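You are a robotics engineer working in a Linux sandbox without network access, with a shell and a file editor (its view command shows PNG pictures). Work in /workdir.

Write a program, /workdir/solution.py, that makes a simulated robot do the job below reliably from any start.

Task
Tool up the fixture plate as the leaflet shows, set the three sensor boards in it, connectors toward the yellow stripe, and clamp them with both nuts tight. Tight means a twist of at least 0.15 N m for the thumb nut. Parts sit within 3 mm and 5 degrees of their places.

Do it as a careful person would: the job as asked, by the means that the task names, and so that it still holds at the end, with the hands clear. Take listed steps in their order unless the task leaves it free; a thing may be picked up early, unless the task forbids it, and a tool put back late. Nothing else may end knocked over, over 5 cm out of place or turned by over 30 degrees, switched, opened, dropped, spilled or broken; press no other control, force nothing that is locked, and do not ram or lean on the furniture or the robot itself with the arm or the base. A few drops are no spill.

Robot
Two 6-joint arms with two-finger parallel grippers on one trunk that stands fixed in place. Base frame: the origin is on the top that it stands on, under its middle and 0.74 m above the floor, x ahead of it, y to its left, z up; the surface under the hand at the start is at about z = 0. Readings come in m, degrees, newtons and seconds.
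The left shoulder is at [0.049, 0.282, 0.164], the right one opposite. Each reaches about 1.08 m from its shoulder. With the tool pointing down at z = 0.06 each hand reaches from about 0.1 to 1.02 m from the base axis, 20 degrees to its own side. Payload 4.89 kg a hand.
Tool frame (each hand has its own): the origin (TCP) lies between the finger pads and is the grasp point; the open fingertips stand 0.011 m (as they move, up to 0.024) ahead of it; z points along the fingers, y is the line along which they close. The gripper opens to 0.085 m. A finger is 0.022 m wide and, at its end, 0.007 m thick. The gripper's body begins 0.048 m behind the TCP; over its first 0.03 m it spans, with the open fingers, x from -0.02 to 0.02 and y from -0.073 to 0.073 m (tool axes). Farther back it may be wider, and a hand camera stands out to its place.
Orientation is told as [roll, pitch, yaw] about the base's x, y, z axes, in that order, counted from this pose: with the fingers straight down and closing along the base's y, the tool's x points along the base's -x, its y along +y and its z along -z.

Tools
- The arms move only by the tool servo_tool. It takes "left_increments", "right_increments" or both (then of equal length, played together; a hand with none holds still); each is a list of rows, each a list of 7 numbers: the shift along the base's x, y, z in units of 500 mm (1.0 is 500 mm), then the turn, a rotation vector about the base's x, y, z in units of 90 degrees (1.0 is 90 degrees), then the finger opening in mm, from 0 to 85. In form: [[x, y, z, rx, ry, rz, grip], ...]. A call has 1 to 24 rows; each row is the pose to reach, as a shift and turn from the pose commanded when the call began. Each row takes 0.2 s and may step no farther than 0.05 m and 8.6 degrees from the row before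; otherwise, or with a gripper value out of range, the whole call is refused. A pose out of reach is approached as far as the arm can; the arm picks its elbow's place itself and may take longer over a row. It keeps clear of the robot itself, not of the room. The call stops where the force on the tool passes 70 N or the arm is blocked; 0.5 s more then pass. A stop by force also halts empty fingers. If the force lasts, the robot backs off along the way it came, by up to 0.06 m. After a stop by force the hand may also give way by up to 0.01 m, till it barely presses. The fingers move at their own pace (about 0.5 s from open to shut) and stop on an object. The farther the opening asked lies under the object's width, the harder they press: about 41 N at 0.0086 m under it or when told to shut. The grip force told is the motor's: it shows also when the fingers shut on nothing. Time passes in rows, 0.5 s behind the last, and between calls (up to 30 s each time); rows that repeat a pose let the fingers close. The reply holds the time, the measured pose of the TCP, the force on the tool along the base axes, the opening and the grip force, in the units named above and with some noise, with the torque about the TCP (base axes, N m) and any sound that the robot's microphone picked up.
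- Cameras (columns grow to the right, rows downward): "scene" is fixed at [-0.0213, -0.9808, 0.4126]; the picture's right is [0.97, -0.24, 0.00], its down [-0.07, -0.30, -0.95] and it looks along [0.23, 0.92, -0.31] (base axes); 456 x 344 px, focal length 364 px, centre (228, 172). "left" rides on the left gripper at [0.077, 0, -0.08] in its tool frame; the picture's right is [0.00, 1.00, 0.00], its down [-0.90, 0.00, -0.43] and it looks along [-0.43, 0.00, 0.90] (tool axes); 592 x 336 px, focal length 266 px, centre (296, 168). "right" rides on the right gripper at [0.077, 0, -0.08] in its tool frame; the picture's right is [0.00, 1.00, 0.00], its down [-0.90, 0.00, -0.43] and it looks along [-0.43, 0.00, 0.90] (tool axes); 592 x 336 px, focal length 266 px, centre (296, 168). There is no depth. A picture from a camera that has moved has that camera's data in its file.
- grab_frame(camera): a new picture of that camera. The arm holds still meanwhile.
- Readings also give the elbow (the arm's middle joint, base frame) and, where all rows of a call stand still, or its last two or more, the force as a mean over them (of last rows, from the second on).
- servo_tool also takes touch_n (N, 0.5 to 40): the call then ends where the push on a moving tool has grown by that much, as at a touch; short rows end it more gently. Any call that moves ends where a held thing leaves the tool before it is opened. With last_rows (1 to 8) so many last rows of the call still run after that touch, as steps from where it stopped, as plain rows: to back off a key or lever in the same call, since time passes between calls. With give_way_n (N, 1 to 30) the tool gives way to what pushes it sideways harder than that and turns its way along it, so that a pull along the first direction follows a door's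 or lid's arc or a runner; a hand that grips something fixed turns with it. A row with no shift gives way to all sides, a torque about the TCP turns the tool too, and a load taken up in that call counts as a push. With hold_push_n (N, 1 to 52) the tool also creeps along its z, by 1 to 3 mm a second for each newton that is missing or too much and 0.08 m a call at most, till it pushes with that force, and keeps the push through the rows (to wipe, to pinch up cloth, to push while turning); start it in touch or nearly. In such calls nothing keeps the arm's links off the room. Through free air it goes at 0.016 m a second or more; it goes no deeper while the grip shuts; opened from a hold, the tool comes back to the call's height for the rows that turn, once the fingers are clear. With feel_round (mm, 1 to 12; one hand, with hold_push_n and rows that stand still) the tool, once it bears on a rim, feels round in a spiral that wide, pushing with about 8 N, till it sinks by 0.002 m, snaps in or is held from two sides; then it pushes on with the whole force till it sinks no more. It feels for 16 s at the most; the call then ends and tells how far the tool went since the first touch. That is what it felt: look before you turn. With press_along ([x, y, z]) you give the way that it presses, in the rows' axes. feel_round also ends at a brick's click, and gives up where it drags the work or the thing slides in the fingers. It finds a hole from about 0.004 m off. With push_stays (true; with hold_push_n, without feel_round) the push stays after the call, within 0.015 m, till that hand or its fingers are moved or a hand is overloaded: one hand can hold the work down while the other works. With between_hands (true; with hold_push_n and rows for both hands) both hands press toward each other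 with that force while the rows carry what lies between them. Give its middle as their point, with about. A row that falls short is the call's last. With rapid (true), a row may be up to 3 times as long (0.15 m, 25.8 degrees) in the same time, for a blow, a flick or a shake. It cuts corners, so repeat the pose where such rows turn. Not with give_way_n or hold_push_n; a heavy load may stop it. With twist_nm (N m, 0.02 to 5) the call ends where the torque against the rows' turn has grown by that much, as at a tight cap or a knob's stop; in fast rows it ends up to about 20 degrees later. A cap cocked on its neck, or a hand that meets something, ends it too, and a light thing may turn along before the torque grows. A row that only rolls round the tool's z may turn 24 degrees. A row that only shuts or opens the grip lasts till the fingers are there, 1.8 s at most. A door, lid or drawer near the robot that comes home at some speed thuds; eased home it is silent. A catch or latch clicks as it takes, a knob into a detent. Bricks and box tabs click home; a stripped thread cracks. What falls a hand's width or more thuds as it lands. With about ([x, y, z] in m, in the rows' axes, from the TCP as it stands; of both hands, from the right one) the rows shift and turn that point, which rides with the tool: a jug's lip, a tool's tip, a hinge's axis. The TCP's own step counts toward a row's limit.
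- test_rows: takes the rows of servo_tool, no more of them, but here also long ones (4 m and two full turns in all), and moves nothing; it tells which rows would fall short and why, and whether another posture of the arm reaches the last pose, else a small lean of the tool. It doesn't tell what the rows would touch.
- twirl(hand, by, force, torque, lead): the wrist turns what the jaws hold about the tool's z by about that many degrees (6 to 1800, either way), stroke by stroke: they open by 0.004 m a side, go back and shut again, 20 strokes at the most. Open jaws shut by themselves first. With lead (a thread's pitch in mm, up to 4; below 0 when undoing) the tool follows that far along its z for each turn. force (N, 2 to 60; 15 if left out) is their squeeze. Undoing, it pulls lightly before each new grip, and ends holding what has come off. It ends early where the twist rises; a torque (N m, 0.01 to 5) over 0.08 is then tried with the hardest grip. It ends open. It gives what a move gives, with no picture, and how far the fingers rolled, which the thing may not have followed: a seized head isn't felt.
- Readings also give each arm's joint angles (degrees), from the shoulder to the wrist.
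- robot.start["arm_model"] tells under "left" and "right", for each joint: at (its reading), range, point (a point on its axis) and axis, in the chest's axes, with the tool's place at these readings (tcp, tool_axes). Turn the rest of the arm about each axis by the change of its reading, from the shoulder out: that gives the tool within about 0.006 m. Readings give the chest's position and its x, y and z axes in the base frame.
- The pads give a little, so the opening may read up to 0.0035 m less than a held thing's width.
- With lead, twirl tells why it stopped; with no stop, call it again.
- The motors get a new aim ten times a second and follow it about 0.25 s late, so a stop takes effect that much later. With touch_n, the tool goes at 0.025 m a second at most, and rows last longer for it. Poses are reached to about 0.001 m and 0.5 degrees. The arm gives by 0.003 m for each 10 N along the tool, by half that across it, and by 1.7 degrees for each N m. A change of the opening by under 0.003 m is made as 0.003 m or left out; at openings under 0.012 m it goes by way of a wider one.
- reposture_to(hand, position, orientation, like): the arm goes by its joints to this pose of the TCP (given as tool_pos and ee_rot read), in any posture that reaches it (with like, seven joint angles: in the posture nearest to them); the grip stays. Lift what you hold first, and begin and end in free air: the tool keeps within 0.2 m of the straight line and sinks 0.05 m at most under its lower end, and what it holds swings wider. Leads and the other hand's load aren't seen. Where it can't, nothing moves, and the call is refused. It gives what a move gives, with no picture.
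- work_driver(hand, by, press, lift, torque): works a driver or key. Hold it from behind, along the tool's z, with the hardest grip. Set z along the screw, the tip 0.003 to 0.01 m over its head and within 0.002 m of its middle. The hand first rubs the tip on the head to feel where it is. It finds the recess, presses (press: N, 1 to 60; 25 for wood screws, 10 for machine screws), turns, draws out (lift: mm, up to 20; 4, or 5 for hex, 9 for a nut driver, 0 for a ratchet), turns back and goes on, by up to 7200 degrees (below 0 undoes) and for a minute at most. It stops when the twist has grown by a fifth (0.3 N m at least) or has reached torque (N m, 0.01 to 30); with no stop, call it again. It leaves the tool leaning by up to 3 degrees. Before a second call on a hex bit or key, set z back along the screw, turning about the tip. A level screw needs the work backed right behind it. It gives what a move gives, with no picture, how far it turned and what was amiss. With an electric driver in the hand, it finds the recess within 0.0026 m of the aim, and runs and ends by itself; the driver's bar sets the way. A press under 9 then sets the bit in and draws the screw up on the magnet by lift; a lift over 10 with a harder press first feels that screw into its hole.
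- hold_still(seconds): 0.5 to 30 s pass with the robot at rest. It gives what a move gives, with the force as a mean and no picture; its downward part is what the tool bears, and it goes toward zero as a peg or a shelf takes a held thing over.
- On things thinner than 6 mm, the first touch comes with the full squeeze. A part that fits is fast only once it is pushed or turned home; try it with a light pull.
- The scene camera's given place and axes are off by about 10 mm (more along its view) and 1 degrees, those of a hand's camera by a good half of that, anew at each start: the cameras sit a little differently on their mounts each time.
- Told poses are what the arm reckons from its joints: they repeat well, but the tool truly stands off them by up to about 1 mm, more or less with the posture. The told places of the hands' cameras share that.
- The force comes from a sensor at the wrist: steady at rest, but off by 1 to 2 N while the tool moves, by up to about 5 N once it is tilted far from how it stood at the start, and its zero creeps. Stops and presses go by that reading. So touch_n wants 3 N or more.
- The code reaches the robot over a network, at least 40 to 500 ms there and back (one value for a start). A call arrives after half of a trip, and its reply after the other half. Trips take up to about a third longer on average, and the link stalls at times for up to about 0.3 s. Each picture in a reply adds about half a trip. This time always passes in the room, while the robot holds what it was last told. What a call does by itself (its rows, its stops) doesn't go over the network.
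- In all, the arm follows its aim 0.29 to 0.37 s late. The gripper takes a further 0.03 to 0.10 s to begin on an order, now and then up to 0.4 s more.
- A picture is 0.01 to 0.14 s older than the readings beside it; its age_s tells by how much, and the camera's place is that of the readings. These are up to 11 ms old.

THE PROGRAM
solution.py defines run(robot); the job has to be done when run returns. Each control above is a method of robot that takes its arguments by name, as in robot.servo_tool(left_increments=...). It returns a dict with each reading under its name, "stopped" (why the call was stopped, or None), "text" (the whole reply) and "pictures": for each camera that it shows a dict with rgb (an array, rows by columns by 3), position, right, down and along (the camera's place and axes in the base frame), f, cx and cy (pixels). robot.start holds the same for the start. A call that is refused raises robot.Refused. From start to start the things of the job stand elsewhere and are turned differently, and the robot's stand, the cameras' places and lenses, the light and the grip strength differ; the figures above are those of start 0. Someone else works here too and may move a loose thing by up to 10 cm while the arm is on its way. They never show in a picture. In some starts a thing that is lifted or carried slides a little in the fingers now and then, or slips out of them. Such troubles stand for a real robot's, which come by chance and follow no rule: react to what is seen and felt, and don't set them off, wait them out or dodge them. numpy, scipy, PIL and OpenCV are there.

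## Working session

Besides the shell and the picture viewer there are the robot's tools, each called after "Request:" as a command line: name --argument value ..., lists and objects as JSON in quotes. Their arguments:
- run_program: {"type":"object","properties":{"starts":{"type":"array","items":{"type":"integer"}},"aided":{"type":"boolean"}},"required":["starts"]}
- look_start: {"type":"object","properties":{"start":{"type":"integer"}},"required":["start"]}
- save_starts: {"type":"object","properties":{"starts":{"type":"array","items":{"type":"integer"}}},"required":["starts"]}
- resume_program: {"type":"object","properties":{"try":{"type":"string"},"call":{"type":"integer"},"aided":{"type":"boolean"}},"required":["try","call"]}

Start 0 reads:
time_s: 0.0
left_tool_pos: [0.5029, 0.2487, 0.346]
left_ee_rot: [-0.1, 0.3, 0.1]
left_ft_force: [0.0, 0.0, 0.0]
left_ft_torque: [0.0, 0.0, 0.0]
left_finger_gap: 0.0852
left_grasp_force: 0.1
left_joint angles: [4.7, -4.8, 0.0, 94.6, 89.6, 89.9, 4.9]
left_elbow: [0.0238, 0.416, 0.5881]
right_tool_pos: [0.5405, -0.1508, 0.3653]
right_ee_rot: [0.0, 0.0, 0.0]
right_ft_force: [0.0, 0.0, 0.0]
right_ft_torque: [0.0, 0.0, 0.0]
right_finger_gap: 0.0852
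right_grasp_force: 0.1
right_joint angles: [15.2, 5.8, 0.0, 81.3, 87.0, 90.0, 15.2]
right_elbow: [0.0988, -0.4021, 0.5871]
chest position: [-0.0, 0.0001, 0.164]
chest axes: [[1.0, 0.0, 0.0], [0.0, 1.0, 0.0], [0.0, 0.0, 1.0]]
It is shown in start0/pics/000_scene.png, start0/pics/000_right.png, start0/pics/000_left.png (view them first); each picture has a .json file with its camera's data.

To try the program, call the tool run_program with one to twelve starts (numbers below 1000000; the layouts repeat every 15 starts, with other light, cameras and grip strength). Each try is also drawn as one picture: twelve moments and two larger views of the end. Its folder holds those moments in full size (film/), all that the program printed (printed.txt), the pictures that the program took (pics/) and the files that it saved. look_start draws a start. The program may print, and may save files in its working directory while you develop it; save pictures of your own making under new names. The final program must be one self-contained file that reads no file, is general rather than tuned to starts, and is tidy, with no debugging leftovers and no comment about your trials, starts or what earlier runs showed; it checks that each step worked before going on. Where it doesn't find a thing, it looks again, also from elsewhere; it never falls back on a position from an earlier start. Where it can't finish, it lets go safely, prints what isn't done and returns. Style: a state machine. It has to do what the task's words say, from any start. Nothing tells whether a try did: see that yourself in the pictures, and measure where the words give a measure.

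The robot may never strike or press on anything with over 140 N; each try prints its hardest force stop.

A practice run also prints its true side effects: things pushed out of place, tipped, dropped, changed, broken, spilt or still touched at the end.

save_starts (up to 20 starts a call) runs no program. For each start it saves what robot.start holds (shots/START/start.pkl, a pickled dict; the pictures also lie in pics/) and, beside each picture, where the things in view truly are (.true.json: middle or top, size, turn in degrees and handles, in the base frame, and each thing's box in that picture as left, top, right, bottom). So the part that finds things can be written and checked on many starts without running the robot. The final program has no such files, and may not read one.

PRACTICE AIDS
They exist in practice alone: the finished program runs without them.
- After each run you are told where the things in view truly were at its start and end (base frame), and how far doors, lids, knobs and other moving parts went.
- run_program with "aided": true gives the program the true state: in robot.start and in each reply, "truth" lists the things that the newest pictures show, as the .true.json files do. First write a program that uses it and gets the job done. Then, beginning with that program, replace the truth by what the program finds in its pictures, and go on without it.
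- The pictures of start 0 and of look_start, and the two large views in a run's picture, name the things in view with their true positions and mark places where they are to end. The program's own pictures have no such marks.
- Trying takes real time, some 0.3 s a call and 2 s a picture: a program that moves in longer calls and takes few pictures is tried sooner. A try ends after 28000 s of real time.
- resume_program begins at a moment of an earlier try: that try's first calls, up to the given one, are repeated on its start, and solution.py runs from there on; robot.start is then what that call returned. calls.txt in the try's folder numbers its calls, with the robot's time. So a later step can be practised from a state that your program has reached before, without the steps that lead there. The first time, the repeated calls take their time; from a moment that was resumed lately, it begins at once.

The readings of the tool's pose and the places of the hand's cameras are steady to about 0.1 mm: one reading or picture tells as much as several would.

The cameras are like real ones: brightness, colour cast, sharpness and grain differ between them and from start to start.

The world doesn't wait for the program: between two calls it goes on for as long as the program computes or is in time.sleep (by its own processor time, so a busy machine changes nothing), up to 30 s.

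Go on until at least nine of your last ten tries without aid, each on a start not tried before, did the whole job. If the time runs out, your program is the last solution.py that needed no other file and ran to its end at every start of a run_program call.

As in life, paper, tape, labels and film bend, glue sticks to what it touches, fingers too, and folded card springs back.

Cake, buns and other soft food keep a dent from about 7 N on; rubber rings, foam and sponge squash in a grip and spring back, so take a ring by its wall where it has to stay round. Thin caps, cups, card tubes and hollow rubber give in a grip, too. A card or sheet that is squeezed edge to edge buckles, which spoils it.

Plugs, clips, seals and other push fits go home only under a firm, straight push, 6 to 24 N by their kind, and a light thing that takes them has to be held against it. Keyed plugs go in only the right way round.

```bash
cd /workdir; ls -laR . | head -50; cat start0/pics/*.json; nproc; free -g; python3 -c "import cv2, scipy, numpy; print(cv2.__version__, scipy.__version__, numpy.__version__)"
```

```text
.:
total 16
drwxr-xr-x  4 agent agent 4096 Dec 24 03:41 .
drwxr-xr-x 22 root  root  4096 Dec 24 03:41 ..
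drwxr-xr-x  2 agent agent 4096 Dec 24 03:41 pics
drwxr-xr-x  3 agent agent 4096 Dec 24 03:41 start0

./pics:
total 8
drwxr-xr-x 2 agent agent 4096 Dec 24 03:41 .
drwxr-xr-x 4 agent agent 4096 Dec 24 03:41 ..

./start0:
total 12
drwxr-xr-x 3 agent agent 4096 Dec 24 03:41 .
drwxr-xr-x 4 agent agent 4096 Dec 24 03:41 ..
drwxr-xr-x 2 agent agent 4096 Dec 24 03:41 pics

./start0/pics:
total 856
drwxr-xr-x 2 agent agent   4096 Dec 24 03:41 .
drwxr-xr-x 3 agent agent   4096 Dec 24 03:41 ..
-rw-r--r-- 1 agent agent    197 Jan  1  1970 000_left.json
-rw-r--r-- 1 agent agent 266734 Jan  1  1970 000_left.png
-rw-r--r-- 1 agent agent    198 Jan  1  1970 000_right.json
-rw-r--r-- 1 agent agent 319589 Jan  1  1970 000_right.png
-rw-r--r-- 1 agent agent    199 Jan  1  1970 000_scene.json
-rw-r--r-- 1 agent agent 258717 Jan  1  1970 000_scene.png
{"position": [0.4258, 0.2492, 0.4269], "right": [-0.0009, 1.0, -0.0011], "down": [0.9042, 0.0013, 0.4272], "along": [0.4272, -0.0006, -0.9042], "f": 265.5, "cx": 296.0, "cy": 168.0, "age_s": 0.081}{"position": [0.4643, -0.1496, 0.4435], "right": [0.0017, 1.0, -0.0001], "down": [0.9017, -0.0015, 0.4324], "along": [0.4324, -0.0009, -0.9017], "f": 265.5, "cx": 296.0, "cy": 168.0, "age_s": 0.069}{"position": [-0.0213, -0.9808, 0.4126], "right": [0.9704, -0.2417, 0.0], "down": [-0.0745, -0.299, -0.9513], "along": [0.2299, 0.9231, -0.3082], "f": 363.7, "cx": 228.0, "cy": 172.0, "age_s": 0.072}2
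               total        used        free      shared  buff/cache   available
Mem:               3           0           3           0           0           3
Swap:              0           0           0
4.12.0 1.16.1 2.3.5
```

View /workdir/start0/pics/000_scene.png

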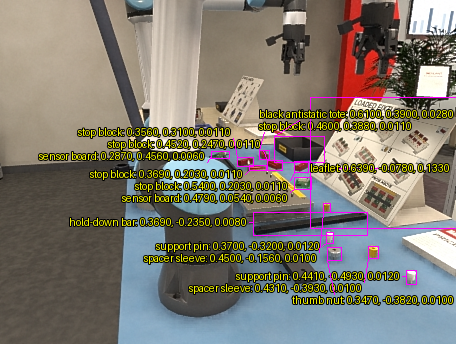

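View /workdir/start0/pics/000_right.png

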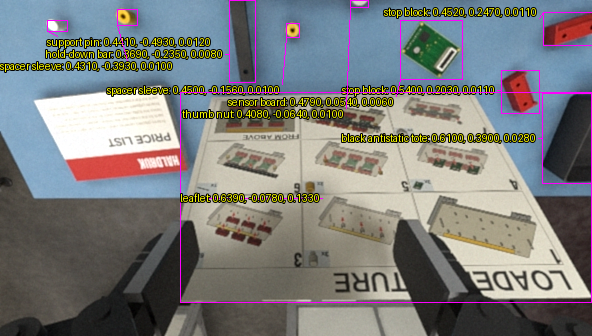

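View /workdir/start0/pics/000_left.png

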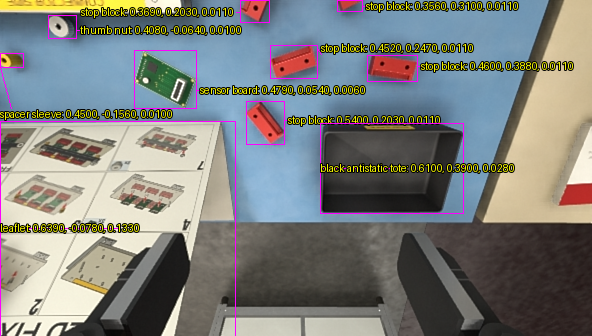

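Request:
save_starts --starts '[0,1,2,3,4,5,6,7,8,9,10,11,12,13,14]'

```text
shots/0: start.pkl, pics/000_scene.true.json, pics/000_right.true.json, pics/000_left.true.json
shots/1: start.pkl, pics/000_scene.true.json, pics/000_right.true.json, pics/000_left.true.json
shots/2: start.pkl, pics/000_scene.true.json, pics/000_right.true.json, pics/000_left.true.json
shots/3: start.pkl, pics/000_scene.true.json, pics/000_right.true.json, pics/000_left.true.json
shots/4: start.pkl, pics/000_scene.true.json, pics/000_right.true.json, pics/000_left.true.json
shots/5: start.pkl, pics/000_scene.true.json, pics/000_right.true.json, pics/000_left.true.json
shots/6: start.pkl, pics/000_scene.true.json, pics/000_right.true.json, pics/000_left.true.json
shots/7: start.pkl, pics/000_scene.true.json, pics/000_right.true.json, pics/000_left.true.json
shots/8: start.pkl, pics/000_scene.true.json, pics/000_right.true.json, pics/000_left.true.json
shots/9: start.pkl, pics/000_scene.true.json, pics/000_right.true.json, pics/000_left.true.json
shots/10: start.pkl, pics/000_scene.true.json, pics/000_right.true.json, pics/000_left.true.json
shots/11: start.pkl, pics/000_scene.true.json, pics/000_right.true.json, pics/000_left.true.json
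shots/12: start.pkl, pics/000_scene.true.json, pics/000_right.true.json, pics/000_left.true.json
shots/13: start.pkl, pics/000_scene.true.json, pics/000_right.true.json, pics/000_left.true.json
shots/14: start.pkl, pics/000_scene.true.json, pics/000_right.true.json, pics/000_left.true.json
```

Request:
look_start --start 1

```text
time_s: 0.0
left_tool_pos: [0.5576, 0.0614, 0.2996]
left_ee_rot: [0.0, -0.1, -0.2]
left_ft_force: [0.0, 0.0, 0.0]
left_ft_torque: [0.0, 0.0, 0.0]
left_finger_gap: 0.0851
left_grasp_force: 0.1
left_joint angles: [23.2, 14.7, 0.0, 80.3, 95.0, 90.0, 23.0]
left_elbow: [0.156, 0.371, 0.575]
right_tool_pos: [0.5017, -0.3472, 0.3617]
right_ee_rot: [0.0, 0.0, 0.0]
right_ft_force: [0.0, 0.0, 0.0]
right_ft_torque: [0.0, 0.0, 0.0]
right_finger_gap: 0.0851
right_grasp_force: 0.0
right_joint angles: [-8.0, -8.7, 0.0, 95.8, 87.2, 90.0, -8.0]
right_elbow: [-0.003, -0.4038, 0.584]
chest position: [0.0002, -0.0001, 0.1638]
chest axes: [[1.0, -0.0002, 0.0], [0.0002, 1.0, 0.0], [0.0, 0.0, 1.0]]
pictures: runs/002_start1/pics/000_scene.png, runs/002_start1/pics/000_right.png, runs/002_start1/pics/000_left.png
```

```bash
cd /workdir; ls shots/0 shots/0/pics; cat shots/0/pics/000_scene.true.json; echo; python3 -c "
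import pickle
s=pickle.load(open('shots/0/start.pkl','rb'))
for k,v in s.items():
    if k!='pictures': print(k,':',v)
for k,v in s['pictures'].items():
    print(k,{a:(b if a!='rgb' else b.shape) for a,b in v.items()})
"
```

```text
shots/0:
pics
start.pkl

shots/0/pics:
000_left.json
000_left.png
000_left.true.json
000_right.json
000_right.png
000_right.true.json
000_scene.json
000_scene.png
000_scene.true.json
{"time_s": 0.0, "things": [{"name": "stop block", "centre": [0.369, 0.203, 0.011], "size": [0.06, 0.026, 0.021], "yaw": 153.0, "tilt": 0, "foot_top_z": [0.0, 0.021], "box": [249, 165, 266, 170]}, {"name": "sensor board", "centre": [0.287, 0.456, 0.006], "size": [0.05, 0.08, 0.012], "yaw": -47.0, "tilt": 0, "foot_top_z": [0.0, 0.013], "box": [211, 151, 229, 158]}, {"name": "support pin", "centre": [0.37, -0.32, 0.012], "size": [0.014, 0.014, 0.024], "yaw": 98.0, "tilt": 0, "foot_top_z": [0.0, 0.024], "box": [326, 232, 333, 243]}, {"name": "stop block", "centre": [0.54, 0.203, 0.011], "size": [0.06, 0.026, 0.021], "yaw": 36.0, "tilt": 0, "foot_top_z": [0.0, 0.021], "box": [294, 161, 308, 172]}, {"name": "stop block", "centre": [0.452, 0.247, 0.011], "size": [0.06, 0.026, 0.021], "yaw": 107.0, "tilt": 0, "foot_top_z": [0.0, 0.021], "box": [267, 160, 282, 170]}, {"name": "support pin", "centre": [0.441, -0.493, 0.012], "size": [0.014, 0.014, 0.024], "yaw": 16.0, "tilt": 0, "foot_top_z": [0.0, 0.024], "box": [406, 270, 416, 284]}, {"name": "stop block", "centre": [0.356, 0.31, 0.011], "size": [0.06, 0.026, 0.021], "yaw": 25.0, "tilt": 0, "foot_top_z": [0.0, 0.021], "box": [237, 157, 253, 166]}, {"name": "stop block", "centre": [0.46, 0.388, 0.011], "size": [0.06, 0.026, 0.021], "yaw": -97.0, "tilt": 0, "foot_top_z": [0.0, 0.021], "box": [259, 150, 269, 159]}, {"name":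 "sensor board", "centre": [0.479, 0.054, 0.006], "size": [0.05, 0.08, 0.012], "yaw": -29.0, "tilt": 0, "foot_top_z": [0.0, 0.013], "box": [294, 177, 311, 189]}, {"name": "hold-down bar", "centre": [0.369, -0.235, 0.008], "size": [0.302, 0.022, 0.015], "yaw": 3.0, "tilt": 0, "foot_top_z": [0.0, 0.015], "box": [253, 212, 367, 235]}, {"name": "spacer sleeve", "centre": [0.431, -0.393, 0.01], "size": [0.018, 0.018, 0.019], "yaw": 115.0, "tilt": 0, "foot_top_z": [0.0, 0.019], "box": [368, 246, 378, 258]}, {"name": "spacer sleeve", "centre": [0.45, -0.156, 0.01], "size": [0.018, 0.018, 0.019], "yaw": 66.0, "tilt": 0, "foot_top_z": [0.0, 0.019], "box": [323, 203, 330, 212]}, {"name": "thumb nut", "centre": [0.347, -0.382, 0.01], "size": [0.026, 0.026, 0.02], "yaw": -109.0, "tilt": 0, "foot_top_z": [0.0, 0.02], "box": [327, 247, 341, 260]}, {"name": "thumb nut", "centre": [0.408, -0.064, 0.01], "size": [0.026, 0.026, 0.02], "yaw": 159.0, "tilt": 0, "foot_top_z": [0.0, 0.02]}, {"name": "leaflet", "centre": [0.639, -0.078, 0.133], "size": [0.42, 0.193, 0.265], "yaw": -89.0, "tilt": 0, "foot_top_z": [0.0, 0.265], "box": [310, 97, 456, 228]}, {"name": "black antistatic tote", "centre": [0.61, 0.39, 0.028], "size": [0.2, 0.14, 0.055], "yaw": -90.0, "tilt": 0, "foot_top_z": [0.0, 0.055], "box": [274, 136, 324, 162]}]}
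stopped : None
text : time_s: 0.0
left_tool_pos: [0.5029, 0.2487, 0.346]
left_ee_rot: [-0.1, 0.3, 0.1]
left_ft_force: [0.0, 0.0, 0.0]
left_ft_torque: [0.0, 0.0, 0.0]
left_finger_gap: 0.0852
left_grasp_force: 0.1
left_joint angles: [4.7, -4.8, 0.0, 94.6, 89.6, 89.9, 4.9]
left_elbow: [0.0238, 0.416, 0.5881]
right_tool_pos: [0.5405, -0.1508, 0.3653]
right_ee_rot: [0.0, 0.0, 0.0]
right_ft_force: [0.0, 0.0, 0.0]
right_ft_torque: [0.0, 0.0, 0.0]
right_finger_gap: 0.0852
right_grasp_force: 0.1
right_joint angles: [15.2, 5.8, 0.0, 81.3, 87.0, 90.0, 15.2]
right_elbow: [0.0988, -0.4021, 0.5871]
chest position: [-0.0, 0.0001, 0.164]
chest axes: [[1.0, 0.0, 0.0], [0.0, 1.0, 0.0], [0.0, 0.0, 1.0]]
time_s : 0.0
left_tool_pos : [0.5029, 0.2487, 0.346]
left_ee_rot : [-0.1, 0.3, 0.1]
left_ft_force : [0.0, 0.0, 0.0]
left_ft_torque : [0.0, 0.0, 0.0]
left_finger_gap : 0.0852
left_grasp_force : 0.1
left_joint angles : [4.7, -4.8, 0.0, 94.6, 89.6, 89.9, 4.9]
left_elbow : [0.0238, 0.416, 0.5881]
right_tool_pos : [0.5405, -0.1508, 0.3653]
right_ee_rot : [0.0, 0.0, 0.0]
right_ft_force : [0.0, 0.0, 0.0]
right_ft_torque : [0.0, 0.0, 0.0]
right_finger_gap : 0.0852
right_grasp_force : 0.1
right_joint angles : [15.2, 5.8, 0.0, 81.3, 87.0, 90.0, 15.2]
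right_elbow : [0.0988, -0.4021, 0.5871]
chest position : [-0.0, 0.0001, 0.164]
chest axes : [[1.0, 0.0, 0.0], [0.0, 1.0, 0.0], [0.0, 0.0, 1.0]]
arm_model : {'left': {'at': [4.71, -4.78, 0.0, 94.63, 89.56, 89.92, 4.85], 'range': [[-170.0, 170.0], [-95.0, 112.0], [0.0, 0.0], [2.0, 164.0], [-66.0, 273.0], [-170.0, 170.0], [-175.0, 175.0]], 'point': [[0.06, 0.42, 0.0], [0.0487, 0.2825, 0.0], [0.0487, 0.2825, 0.0], [0.0242, 0.4159, 0.4236], [0.4148, 0.3838, 0.4245], [0.4044, 0.2572, 0.4245], [0.5035, 0.2489, 0.324]], 'axis': [[0.0, 0.0, -1.0], [0.082, 0.9966, 0.0], [0.0, 0.0, 0.0], [0.082, 0.9966, 0.0], [-0.082, -0.9966, 0.0], [0.9966, -0.082, -0.0052], [0.0053, 0.001, 1.0]], 'slides': [False, False, False, False, False, False, False], 'tcp': [0.5028, 0.2487, 0.182], 'tool_axes': [[-1.0, -0.0026, 0.0053], [-0.0026, 1.0, -0.001], [-0.0053, -0.001, -1.0]]}, 'right': {'at': [15.18, 5.75, 0.0, 81.28, 87.04, 90.0, 15.18], 'range': [[-170.0, 170.0], [-95.0, 112.0], [0.0, 0.0], [2.0, 164.0], [-66.0, 273.0], [-170.0, 170.0], [-175.0, 175.0]], 'point': [[0.06, -0.42, 0.0], [0.0239, -0.2868, 0.0], [0.0239, -0.2868, 0.0], [0.0993, -0.4021, 0.4229], [0.4771, -0.2996, 0.4432], [0.4439, -0.177, 0.4432], [0.5404, -0.1508, 0.3432]], 'axis': [[0.0, 0.0, 1.0], [-0.2618, 0.9651, 0.0], [0.0, 0.0, 0.0], [-0.2618, 0.9651, 0.0], [0.2618, -0.9651, 0.0], [-0.9651, -0.2618, -0.0002], [0.0002, 0.0001, -1.0]], 'slides': [False, False, False, False, False, False, False], 'tcp': [0.5404, -0.1508, 0.2012], 'tool_axes': [[-1.0, 0.0001, -0.0002], [0.0001, 1.0, 0.0001], [0.0002, 0.0001, -1.0]]}}
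scene {'position': array([-0.0213, -0.9808,  0.4126]), 'right': array([ 0.9704, -0.2417,  0.    ]), 'down': array([-0.0745, -0.299 , -0.9513]), 'along': array([ 0.2299,  0.9231, -0.3082]), 'f': 363.7, 'cx': 228.0, 'cy': 172.0, 'age_s': 0.072, 'rgb': (344, 456, 3)}
right {'position': array([ 0.4643, -0.1496,  0.4435]), 'right': array([ 1.7e-03,  1.0e+00, -1.0e-04]), 'down': array([ 0.9017, -0.0015,  0.4324]), 'along': array([ 4.324e-01, -9.000e-04, -9.017e-01]), 'f': 265.5, 'cx': 296.0, 'cy': 168.0, 'age_s': 0.069, 'rgb': (336, 592, 3)}
left {'position': array([0.4258, 0.2492, 0.4269]), 'right': array([-9.0e-04,  1.0e+00, -1.1e-03]), 'down': array([0.9042, 0.0013, 0.4272]), 'along': array([ 4.272e-01, -6.000e-04, -9.042e-01]), 'f': 265.5, 'cx': 296.0, 'cy': 168.0, 'age_s': 0.081, 'rgb': (336, 592, 3)}
```

View /workdir/runs/002_start1/pics/000_scene.png

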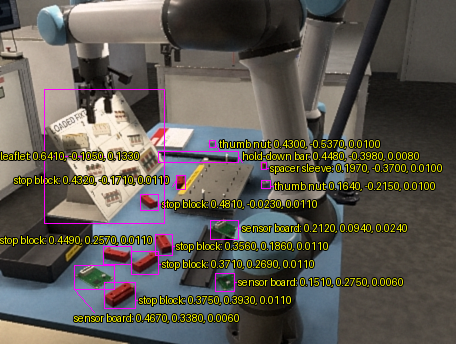

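```bash
cd /workdir; mkdir -p dev; cat > dev/mont.py <<'E'
import pickle, numpy as np, cv2, json
from PIL import Image
for part,(a,b) in enumerate([(0,5),(5,10),(10,15)]):
    rows=[]
    for s in range(a,b):
        st=pickle.load(open(f'shots/{s}/start.pkl','rb'))
        ims=[]
        for c in ['scene','left','right']:
            im=st['pictures'][c]['rgb']
            pad=np.zeros((344,im.shape[1],3),np.uint8); pad[:im.shape[0]]=im
            ims.append(pad)
        rows.append(np.hstack(ims))
    Image.fromarray(np.vstack(rows)).save(f'dev/m{part}.png')
for s in range(15):
    st=pickle.load(open(f'shots/{s}/start.pkl','rb'))
    print('---',s, st['left_tool_pos'], st['right_tool_pos'], st['chest position'], st['pictures']['scene']['position'], st['pictures']['left']['f'],st['pictures']['right']['f'])
    seen={}
    for c in ['scene','left','right']:
        for t in json.load(open(f'shots/{s}/pics/000_{c}.true.json'))['things']:
            seen[(t['name'],tuple(t['centre']))]=t
    if s<4:
      for k in sorted(seen):
        t=seen[k]; print('  ',t['name'],t['centre'],t['size'],t['yaw'],t['foot_top_z'], {a:b for a,b in t.items() if a not in('name','centre','size','yaw','tilt','foot_top_z','box')})
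E
python3 dev/mont.py
```

```text
--- 0 [0.5029, 0.2487, 0.346] [0.5405, -0.1508, 0.3653] [-0.0, 0.0001, 0.164] [-0.0213 -0.9808  0.4126] 265.5 265.5
   black antistatic tote [0.61, 0.39, 0.028] [0.2, 0.14, 0.055] -90.0 [0.0, 0.055] {}
   hold-down bar [0.369, -0.235, 0.008] [0.302, 0.022, 0.015] 3.0 [0.0, 0.015] {}
   leaflet [0.639, -0.078, 0.133] [0.42, 0.193, 0.265] -89.0 [0.0, 0.265] {}
   sensor board [0.287, 0.456, 0.006] [0.05, 0.08, 0.012] -47.0 [0.0, 0.013] {}
   sensor board [0.479, 0.054, 0.006] [0.05, 0.08, 0.012] -29.0 [0.0, 0.013] {}
   spacer sleeve [0.431, -0.393, 0.01] [0.018, 0.018, 0.019] 115.0 [0.0, 0.019] {}
   spacer sleeve [0.45, -0.156, 0.01] [0.018, 0.018, 0.019] 66.0 [0.0, 0.019] {}
   stop block [0.356, 0.31, 0.011] [0.06, 0.026, 0.021] 25.0 [0.0, 0.021] {}
   stop block [0.369, 0.203, 0.011] [0.06, 0.026, 0.021] 153.0 [0.0, 0.021] {}
   stop block [0.452, 0.247, 0.011] [0.06, 0.026, 0.021] 107.0 [0.0, 0.021] {}
   stop block [0.46, 0.388, 0.011] [0.06, 0.026, 0.021] -97.0 [0.0, 0.021] {}
   stop block [0.54, 0.203, 0.011] [0.06, 0.026, 0.021] 36.0 [0.0, 0.021] {}
   support pin [0.37, -0.32, 0.012] [0.014, 0.014, 0.024] 98.0 [0.0, 0.024] {}
   support pin [0.441, -0.493, 0.012] [0.014, 0.014, 0.024] 16.0 [0.0, 0.024] {}
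   thumb nut [0.347, -0.382, 0.01] [0.026, 0.026, 0.02] -109.0 [0.0, 0.02] {}
   thumb nut [0.408, -0.064, 0.01] [0.026, 0.026, 0.02] 159.0 [0.0, 0.02] {}
--- 1 [0.5576, 0.0614, 0.2996] [0.5017, -0.3472, 0.3617] [0.0002, -0.0001, 0.1638] [-0.0406  1.1353  0.6592] 265.5 265.5
   hold-down bar [0.448, -0.398, 0.008] [0.302, 0.022, 0.015] -180.0 [0.0, 0.015] {}
   leaflet [0.641, -0.105, 0.133] [0.42, 0.193, 0.265] -91.0 [0.0, 0.265] {}
   sensor board [0.151, 0.275, 0.006] [0.05, 0.08, 0.012] 129.0 [0.0, 0.013] {}
   sensor board [0.212, 0.094, 0.024] [0.05, 0.08, 0.012] -117.0 [0.018, 0.031] {}
   sensor board [0.467, 0.338, 0.006] [0.05, 0.08, 0.012] -114.0 [0.0, 0.013] {}
   spacer sleeve [0.197, -0.37, 0.01] [0.018, 0.018, 0.019] -110.0 [0.0, 0.019] {}
   stop block [0.356, 0.186, 0.011] [0.06, 0.026, 0.021] -53.0 [0.0, 0.021] {}
   stop block [0.371, 0.269, 0.011] [0.06, 0.026, 0.021] -113.0 [0.0, 0.021] {}
   stop block [0.375, 0.393, 0.011] [0.06, 0.026, 0.021] 65.0 [0.0, 0.021] {}
   stop block [0.432, -0.171, 0.011] [0.06, 0.026, 0.021] 107.0 [0.0, 0.021] {}
   stop block [0.449, 0.257, 0.011] [0.06, 0.026, 0.021] 174.0 [0.0, 0.021] {}
   stop block [0.481, -0.023, 0.011] [0.06, 0.026, 0.021] 141.0 [0.0, 0.021] {}
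   support pin [0.399, -0.345, 0.012] [0.014, 0.014, 0.024] 19.0 [0.0, 0.024] {}
   support pin [0.579, -0.353, 0.012] [0.014, 0.014, 0.024] -86.0 [0.0, 0.024] {}
   thumb nut [0.164, -0.215, 0.01] [0.026, 0.026, 0.02] 15.0 [0.0, 0.02] {}
   thumb nut [0.43, -0.537, 0.01] [0.026, 0.026, 0.02] -112.0 [0.0, 0.02] {}
--- 2 [0.5238, 0.2015, 0.3632] [0.5751, -0.2838, 0.2707] [0.0001, -0.0001, 0.1641] [-0.123  -0.8906  0.5843] 265.5 265.5
   black antistatic tote [0.61, 0.29, 0.028] [0.2, 0.14, 0.055] -90.0 [0.0, 0.055] {}
   hold-down bar [0.455, -0.162, 0.008] [0.302, 0.022, 0.015] -79.0 [0.0, 0.015] {}
   leaflet [0.631, -0.134, 0.133] [0.42, 0.193, 0.265] -92.0 [0.0, 0.265] {}
   sensor board [0.105, 0.278, 0.006] [0.05, 0.08, 0.012] -41.0 [0.0, 0.013] {}
   sensor board [0.453, 0.112, 0.006] [0.05, 0.08, 0.012] -93.0 [0.0, 0.013] {}
   spacer sleeve [0.153, -0.376, 0.01] [0.018, 0.018, 0.019] 24.0 [0.0, 0.019] {}
   stop block [0.271, 0.151, 0.011] [0.06, 0.026, 0.021] 147.0 [0.0, 0.021] {}
   stop block [0.302, 0.049, 0.011] [0.06, 0.026, 0.021] -19.0 [0.0, 0.021] {}
   stop block [0.399, 0.225, 0.011] [0.06, 0.026, 0.021] 168.0 [0.0, 0.021] {}
   stop block [0.416, 0.04, 0.011] [0.06, 0.026, 0.021] -72.0 [0.0, 0.021] {}
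   stop block [0.457, 0.349, 0.011] [0.06, 0.026, 0.021] 99.0 [0.0, 0.021] {}
   stop block [0.484, 0.255, 0.011] [0.06, 0.026, 0.021] 172.0 [0.0, 0.021] {}
   support pin [0.22, -0.33, 0.012] [0.014, 0.014, 0.024] 83.0 [0.0, 0.024] {}
   support pin [0.363, -0.325, 0.012] [0.014, 0.014, 0.024] -6.0 [0.0, 0.024] {}
   thumb nut [0.319, -0.413, 0.01] [0.026, 0.026, 0.02] -82.0 [0.0, 0.02] {}
   thumb nut [0.332, -0.538, 0.01] [0.026, 0.026, 0.02] 162.0 [0.0, 0.02] {}
--- 3 [0.5296, 0.1847, 0.3716] [0.6218, -0.4044, 0.3432] [0.0001, 0.0, 0.164] [-0.0871 -0.9333  0.5749] 265.5 265.5
   black antistatic tote [0.56, 0.34, 0.028] [0.2, 0.14, 0.055] -90.0 [0.0, 0.055] {}
   hold-down bar [0.388, -0.153, 0.008] [0.302, 0.022, 0.015] -101.0 [0.0, 0.015] {}
   leaflet [0.579, -0.03, 0.133] [0.42, 0.193, 0.265] -91.0 [0.0, 0.265] {}
   price list book [0.56, -0.51, 0.008] [0.21, 0.148, 0.016] -84.0 [0.0, 0.016] {}
   sensor board [0.139, 0.244, 0.009] [0.05, 0.08, 0.012] -148.0 [0.0, 0.018] {}
   sensor board [0.402, 0.07, 0.006] [0.05, 0.08, 0.012] 75.0 [0.0, 0.013] {}
   spacer sleeve [0.445, -0.34, 0.01] [0.018, 0.018, 0.019] -65.0 [0.0, 0.019] {}
   stop block [0.199, 0.415, 0.011] [0.06, 0.026, 0.021] -111.0 [0.0, 0.021] {}
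   stop block [0.362, 0.257, 0.011] [0.06, 0.026, 0.021] -83.0 [0.0, 0.021] {}
   stop block [0.405, 0.122, 0.011] [0.06, 0.026, 0.021] -24.0 [0.0, 0.021] {}
   stop block [0.452, 0.391, 0.011] [0.06, 0.026, 0.021] 98.0 [0.0, 0.021] {}
   support pin [0.274, -0.32, 0.012] [0.014, 0.014, 0.024] 27.0 [0.0, 0.024] {}
   support pin [0.315, -0.449, 0.012] [0.014, 0.014, 0.024] -123.0 [0.0, 0.024] {}
   support pin [0.363, -0.503, 0.012] [0.014, 0.014, 0.024] 1.0 [0.0, 0.024] {}
   thumb nut [0.204, -0.307, 0.01] [0.026, 0.026, 0.02] -171.0 [0.0, 0.02] {}
   thumb nut [0.233, -0.594, 0.01] [0.026, 0.026, 0.02] -49.0 [0.0, 0.02] {}
--- 4 [0.5514, 0.106, 0.3325] [0.5451, -0.4274, 0.341] [-0.0002, 0.0001, 0.164] [-0.286  -1.2385  0.3822] 265.5 265.5
--- 5 [0.5605, 0.0246, 0.3255] [0.4442, -0.8343, 0.3466] [0.0001, -0.0001, 0.164] [-1.6888 -2.1396  1.3303] 265.5 265.5
--- 6 [0.5991, 0.1696, 0.2979] [0.6361, -0.291, 0.3267] [-0.0, -0.0002, 0.1639] [-0.1584  1.1033  0.6291] 265.5 265.5
--- 7 [0.5824, 0.2449, 0.3185] [0.5798, -0.2096, 0.3569] [0.0002, 0.0, 0.1642] [0.1132 0.8404 0.5575] 265.5 265.5
--- 8 [0.5856, 0.1499, 0.3263] [0.4702, -0.3688, 0.3504] [0.0, -0.0001, 0.164] [-0.0013 -1.0148  0.5267] 265.5 265.5
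--- 9 [0.5173, 0.5853, 0.313] [0.5609, 0.0048, 0.3223] [-0.0002, -0.0001, 0.164] [0.0309 1.1117 0.4452] 265.5 265.5
--- 10 [0.5103, 0.4158, 0.3454] [0.5571, -0.0619, 0.3091] [-0.0001, -0.0, 0.1639] [ 0.0338 -0.7865  0.4623] 265.5 265.5
--- 11 [0.6403, 0.0952, 0.2705] [0.5959, -0.4842, 0.2986] [0.0001, 0.0001, 0.1639] [-0.1293 -0.985   0.5188] 265.5 265.5
--- 12 [0.5779, 0.243, 0.3372] [0.526, -0.194, 0.2718] [-0.0, 0.0001, 0.164] [-0.1779 -1.2534  0.7147] 265.5 265.5
--- 13 [0.5439, 0.1372, 0.3486] [0.5432, -0.4224, 0.3298] [-0.0, 0.0001, 0.1639] [-0.333  -1.6627  0.5634] 265.5 265.5
--- 14 [0.5372, 0.1616, 0.3595] [0.4971, -0.2605, 0.2978] [0.0, -0.0001, 0.1642] [ 0.0029 -0.8463  0.732 ] 265.5 265.5
```

View /workdir/dev/m0.png

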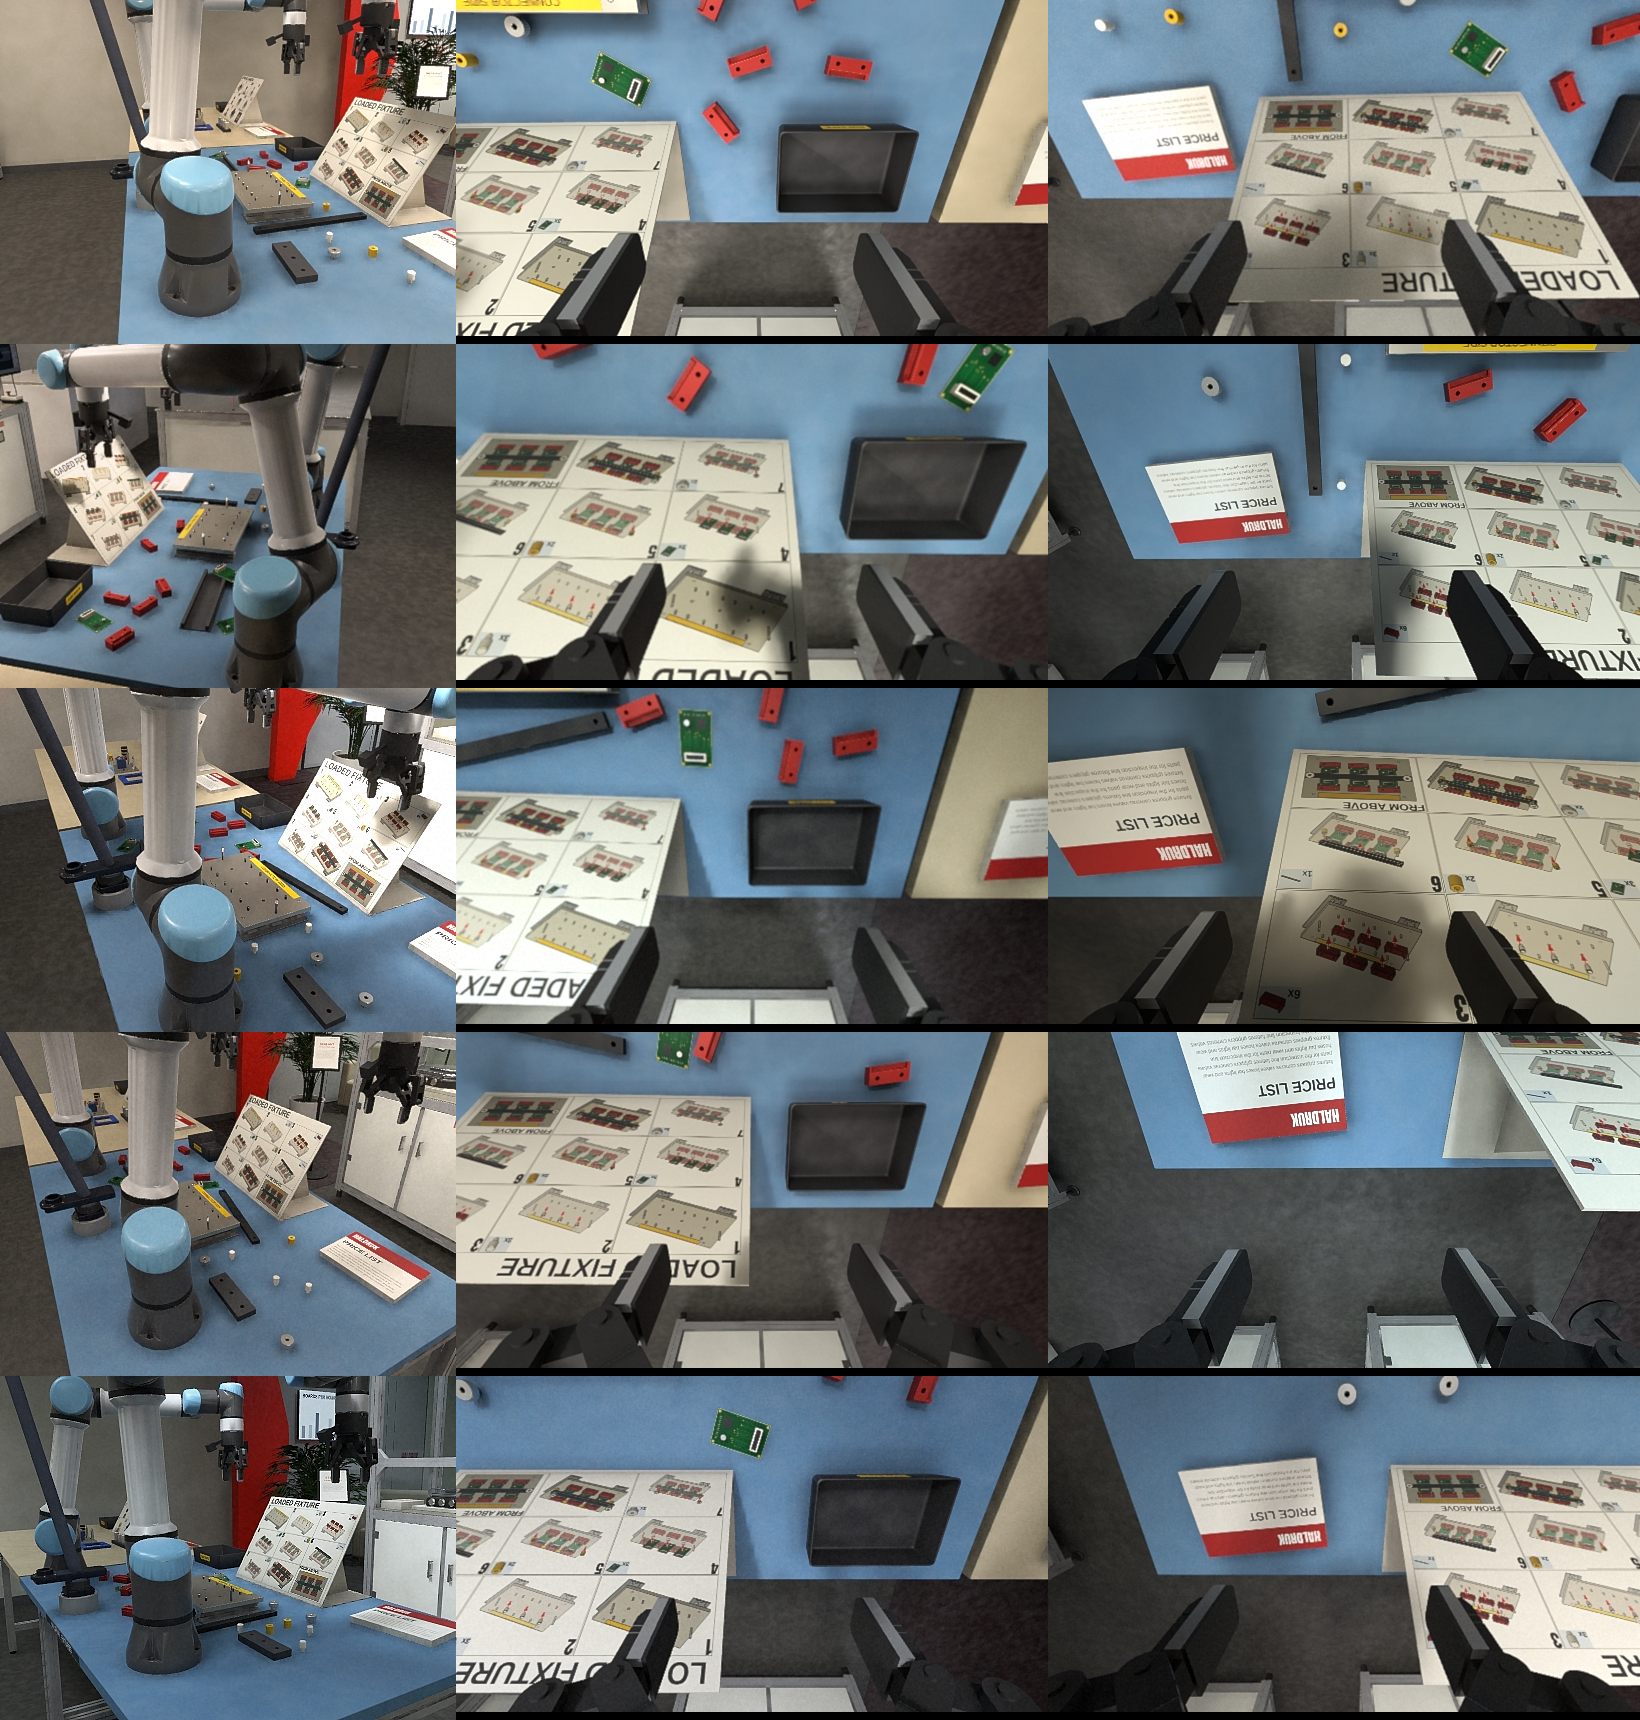

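```bash
cd /workdir; cat > dev/mont2.py <<'E'
import pickle, numpy as np, cv2, json
from PIL import Image
ims=[pickle.load(open(f'shots/{s}/start.pkl','rb'))['pictures']['scene']['rgb'] for s in range(5,15)]
ims+= [ims[0]*0]*2
Image.fromarray(np.vstack([np.hstack(ims[i:i+4]) for i in (0,4,8)])).save('dev/m1.png')
import collections
allt=collections.defaultdict(list)
for s in range(15):
    seen={}
    for c in ['scene','left','right']:
        for t in json.load(open(f'shots/{s}/pics/000_{c}.true.json'))['things']:
            seen[(t['name'],tuple(t['centre']))]=t
    for t in seen.values(): allt[t['name']].append((s,t))
for n,l in allt.items():
    c=np.array([t['centre'] for s,t in l]); print(n,len(l),c.min(0),c.max(0),set(tuple(t['size']) for s,t in l), set(t['tilt'] for s,t in l))
for s,t in allt['leaflet']+allt['hold-down bar']: print(s,t['name'],t['centre'],t['yaw'])
E
python3 dev/mont2.py
```

```text
stop block 82 [ 0.1   -0.198  0.011] [0.566 0.654 0.011] {(0.06, 0.026, 0.021)} {0}
sensor board 35 [ 0.105 -0.112  0.006] [0.498 0.469 0.026] {(0.05, 0.08, 0.012)} {0, 4, 6, 16, 18}
support pin 32 [ 0.11  -0.596  0.012] [ 0.579 -0.058  0.012] {(0.014, 0.014, 0.024)} {0}
hold-down bar 15 [ 0.052 -0.398  0.008] [0.467 0.009 0.008] {(0.302, 0.022, 0.015)} {0}
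spacer sleeve 19 [ 0.081 -0.541  0.01 ] [ 0.499 -0.156  0.01 ] {(0.018, 0.018, 0.019)} {0}
thumb nut 24 [ 0.141 -0.594  0.01 ] [ 0.534 -0.064  0.01 ] {(0.026, 0.026, 0.02)} {0}
leaflet 11 [ 0.579 -0.14   0.133] [0.641 0.125 0.133] {(0.42, 0.193, 0.265)} {0}
black antistatic tote 9 [0.56  0.29  0.028] [0.61  0.59  0.028] {(0.2, 0.14, 0.055)} {0}
price list book 5 [ 0.56  -0.56   0.008] [ 0.61  -0.26   0.008] {(0.21, 0.148, 0.016)} {0}
board rest 1 [0.278 0.458 0.009] [0.278 0.458 0.009] {(0.24, 0.072, 0.018)} {0}
0 leaflet [0.639, -0.078, 0.133] -89.0
1 leaflet [0.641, -0.105, 0.133] -91.0
2 leaflet [0.631, -0.134, 0.133] -92.0
3 leaflet [0.579, -0.03, 0.133] -91.0
5 leaflet [0.625, -0.129, 0.133] -91.0
6 leaflet [0.637, -0.123, 0.133] -91.0
7 leaflet [0.625, 0.011, 0.133] -93.0
8 leaflet [0.634, -0.14, 0.133] -90.0
9 leaflet [0.641, 0.125, 0.133] -91.0
12 leaflet [0.591, -0.059, 0.133] -90.0
13 leaflet [0.64, -0.035, 0.133] -90.0
0 hold-down bar [0.369, -0.235, 0.008] 3.0
1 hold-down bar [0.448, -0.398, 0.008] -180.0
2 hold-down bar [0.455, -0.162, 0.008] -79.0
3 hold-down bar [0.388, -0.153, 0.008] -101.0
4 hold-down bar [0.252, -0.331, 0.008] 2.0
5 hold-down bar [0.349, -0.361, 0.008] -12.0
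6 hold-down bar [0.052, -0.208, 0.008] 80.0
7 hold-down bar [0.404, -0.265, 0.008] 2.0
8 hold-down bar [0.467, -0.263, 0.008] 83.0
9 hold-down bar [0.457, 0.009, 0.008] 83.0
10 hold-down bar [0.435, -0.042, 0.008] 73.0
11 hold-down bar [0.298, -0.365, 0.008] -3.0
12 hold-down bar [0.092, -0.287, 0.008] 163.0
13 hold-down bar [0.362, -0.324, 0.008] 2.0
14 hold-down bar [0.343, -0.325, 0.008] 7.0
```

View /workdir/dev/m1.png

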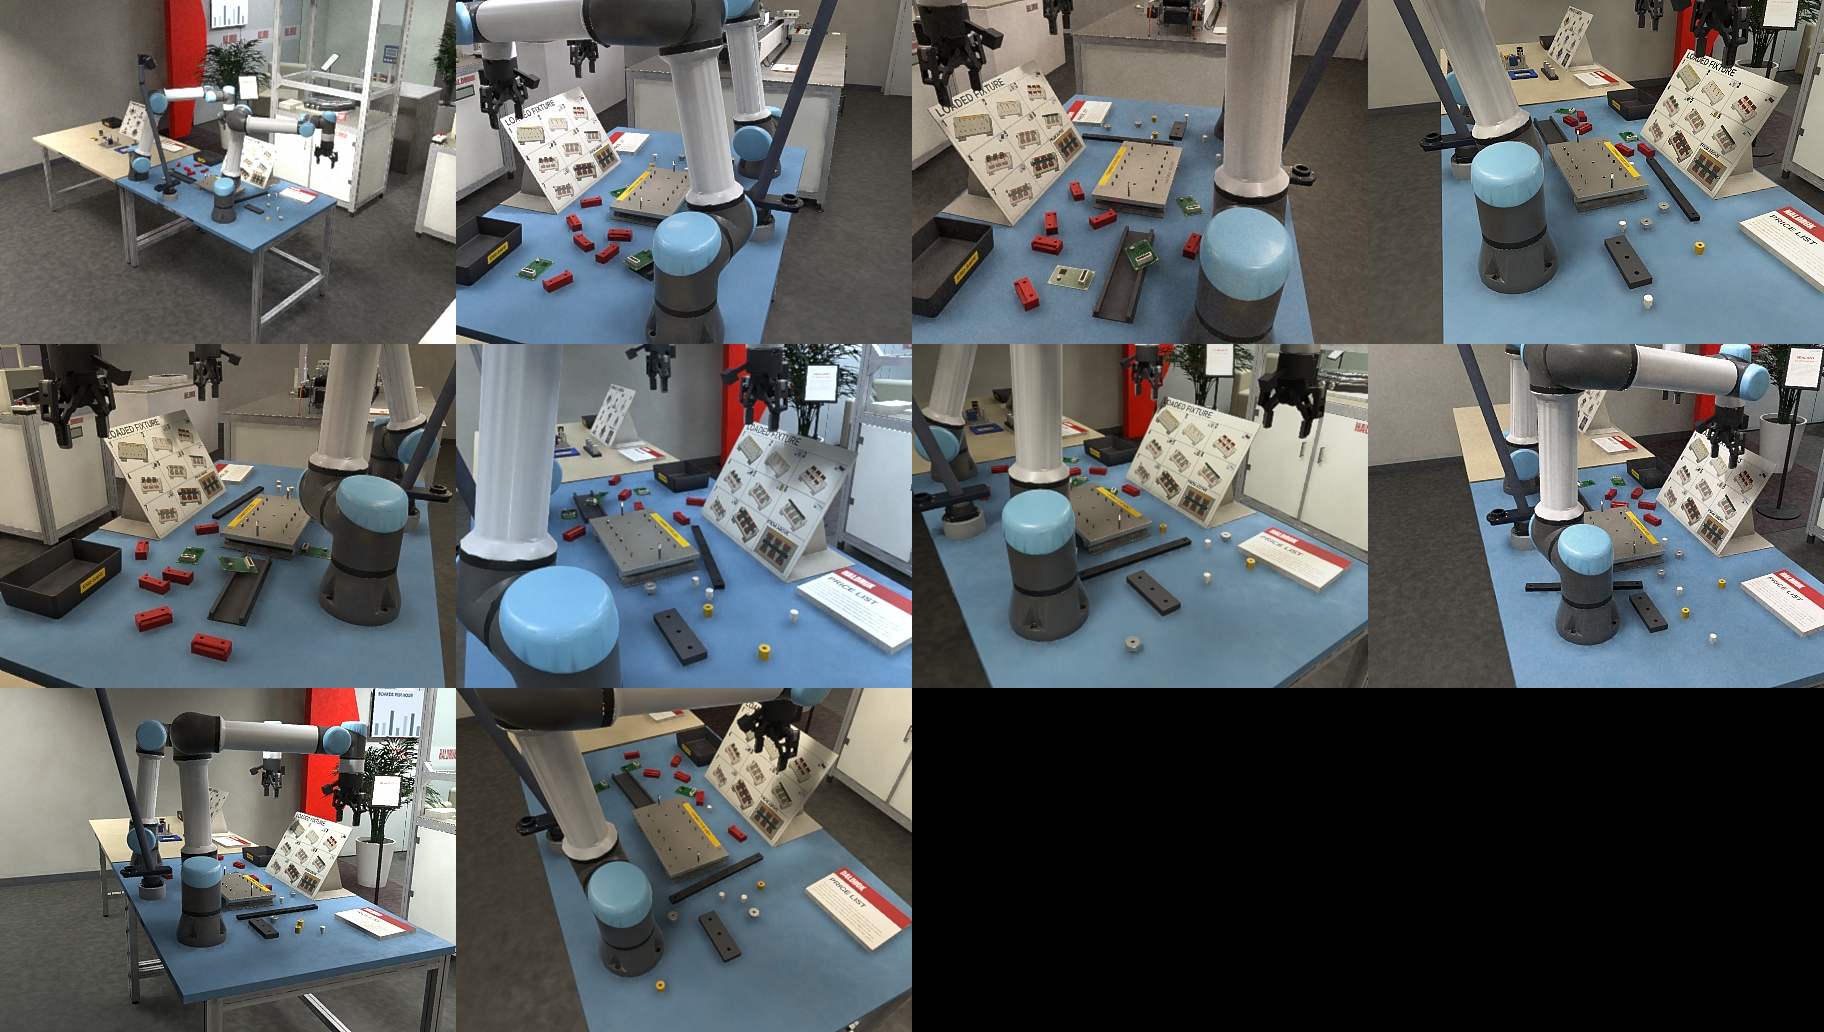

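```bash
cd /workdir; cat > dev/lib0.py <<'E'
import math, pickle, json
import numpy as np
import cv2
from scipy.spatial.transform import Rotation as Rot

R0 = np.diag([-1.0, 1.0, -1.0])
def rot(yaw=0.0, pitch=0.0, roll=0.0):
    return Rot.from_euler('xyz', [roll, pitch, yaw], degrees=True).as_matrix() @ R0

class Arm:
    def __init__(s, robot, side):
        s.robot, s.side = robot, side
        s.read(robot.start); s.p, s.R = s.mp.copy(), s.mR.copy(); s.grip = 85.0
    def read(s, r):
        s.r = r
        s.mp = np.array(r[s.side+'_tool_pos'], float)
        s.mR = Rot.from_euler('xyz', r[s.side+'_ee_rot'], degrees=True).as_matrix() @ R0
        s.f = np.array(r[s.side+'_ft_force'], float); s.tq = np.array(r[s.side+'_ft_torque'], float)
        s.gap = r[s.side+'_finger_gap']; s.q = r[s.side+'_joint angles']
    def move(s, p=None, R=None, grip=None, step=0.045, astep=8.0, hold=0, **kw):
        p = s.p if p is None else np.array(p, float); R = s.R if R is None else R
        if grip is not None: s.grip = grip
        d = p - s.p; rv = Rot.from_matrix(R @ s.R.T).as_rotvec(degrees=True)
        n = max(1, math.ceil(np.linalg.norm(d)/step), math.ceil(np.linalg.norm(rv)/astep))
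        k = 0
        while k < n:
            m = min(24-hold, n-k)
            rows = [list(d*(i+1)/n/0.5) + list(rv*(i+1)/n/90) + [s.grip] for i in range(m)]
            rows += [rows[-1]]*hold
            r = s.robot.servo_tool(**{s.side+'_increments': [[float(v) for v in x] for x in rows]}, **kw)
            s.read(r); k += m
            s.p = s.p + d*m/n; s.R = Rot.from_rotvec(rv*m/n, degrees=True).as_matrix() @ s.R
            if r['stopped']:
                print('STOP', r['stopped']); s.p, s.R = s.mp.copy(), s.mR.copy(); break
        return r
    def look(s):
        r = s.robot.grab_frame(camera=s.side); s.read(r)
        return r
E
cat dev/lib0.py > solution.py; cat >> solution.py <<'E'

def run(robot):
    L, R = Arm(robot,'left'), Arm(robot,'right')
    log=[]
    def snap(a, tag):
        r=a.look(); log.append((tag,r)); print(tag, a.mp, r[a.side+'_ee_rot'], a.q)
    r=L.move([0.40,0.35,0.36]); print(r['text']); print(r.keys(), r['pictures'].keys())
    L.move([0.33,0.33,0.36], rot(0,25)); snap(L,'Lsurvey')
    R.move([0.40,-0.35,0.36]); R.move([0.33,-0.33,0.36], rot(0,25)); snap(R,'Rsurvey')
    R.move([0.33,-0.03,0.30], rot(0,25)); snap(R,'Rmid')
    print(log[-1][1]['text']); print(json.dumps(log[-1][1].get('truth')))
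    R.move([0.29,-0.03,0.14], rot(0,25)); snap(R,'Rplate')
    R.move([0.36,-0.03,0.30], rot(0,0))
    # leaflet
    lc=np.array([0.62,-0.078,0.13]); up=np.array([0.5,0,0.866]); n=np.array([-0.866,0,0.5])
    Rl=rot(0,-25)
    along=Rl@np.array([-0.43,0,0.9])
    for v in (0.07,0.0,-0.08):
        for u in (0.08,-0.08):
            cam=lc+up*v+np.array([0,u,0])-along*0.17
            p=cam-Rl@np.array([0.077,0,-0.08])
            R.move(p,Rl); snap(R,'leaf')
    R.move([0.40,-0.2,0.3], rot(0,0))
    pickle.dump(log,open('log.pkl','wb'))
E
```

```text
(no output)
```

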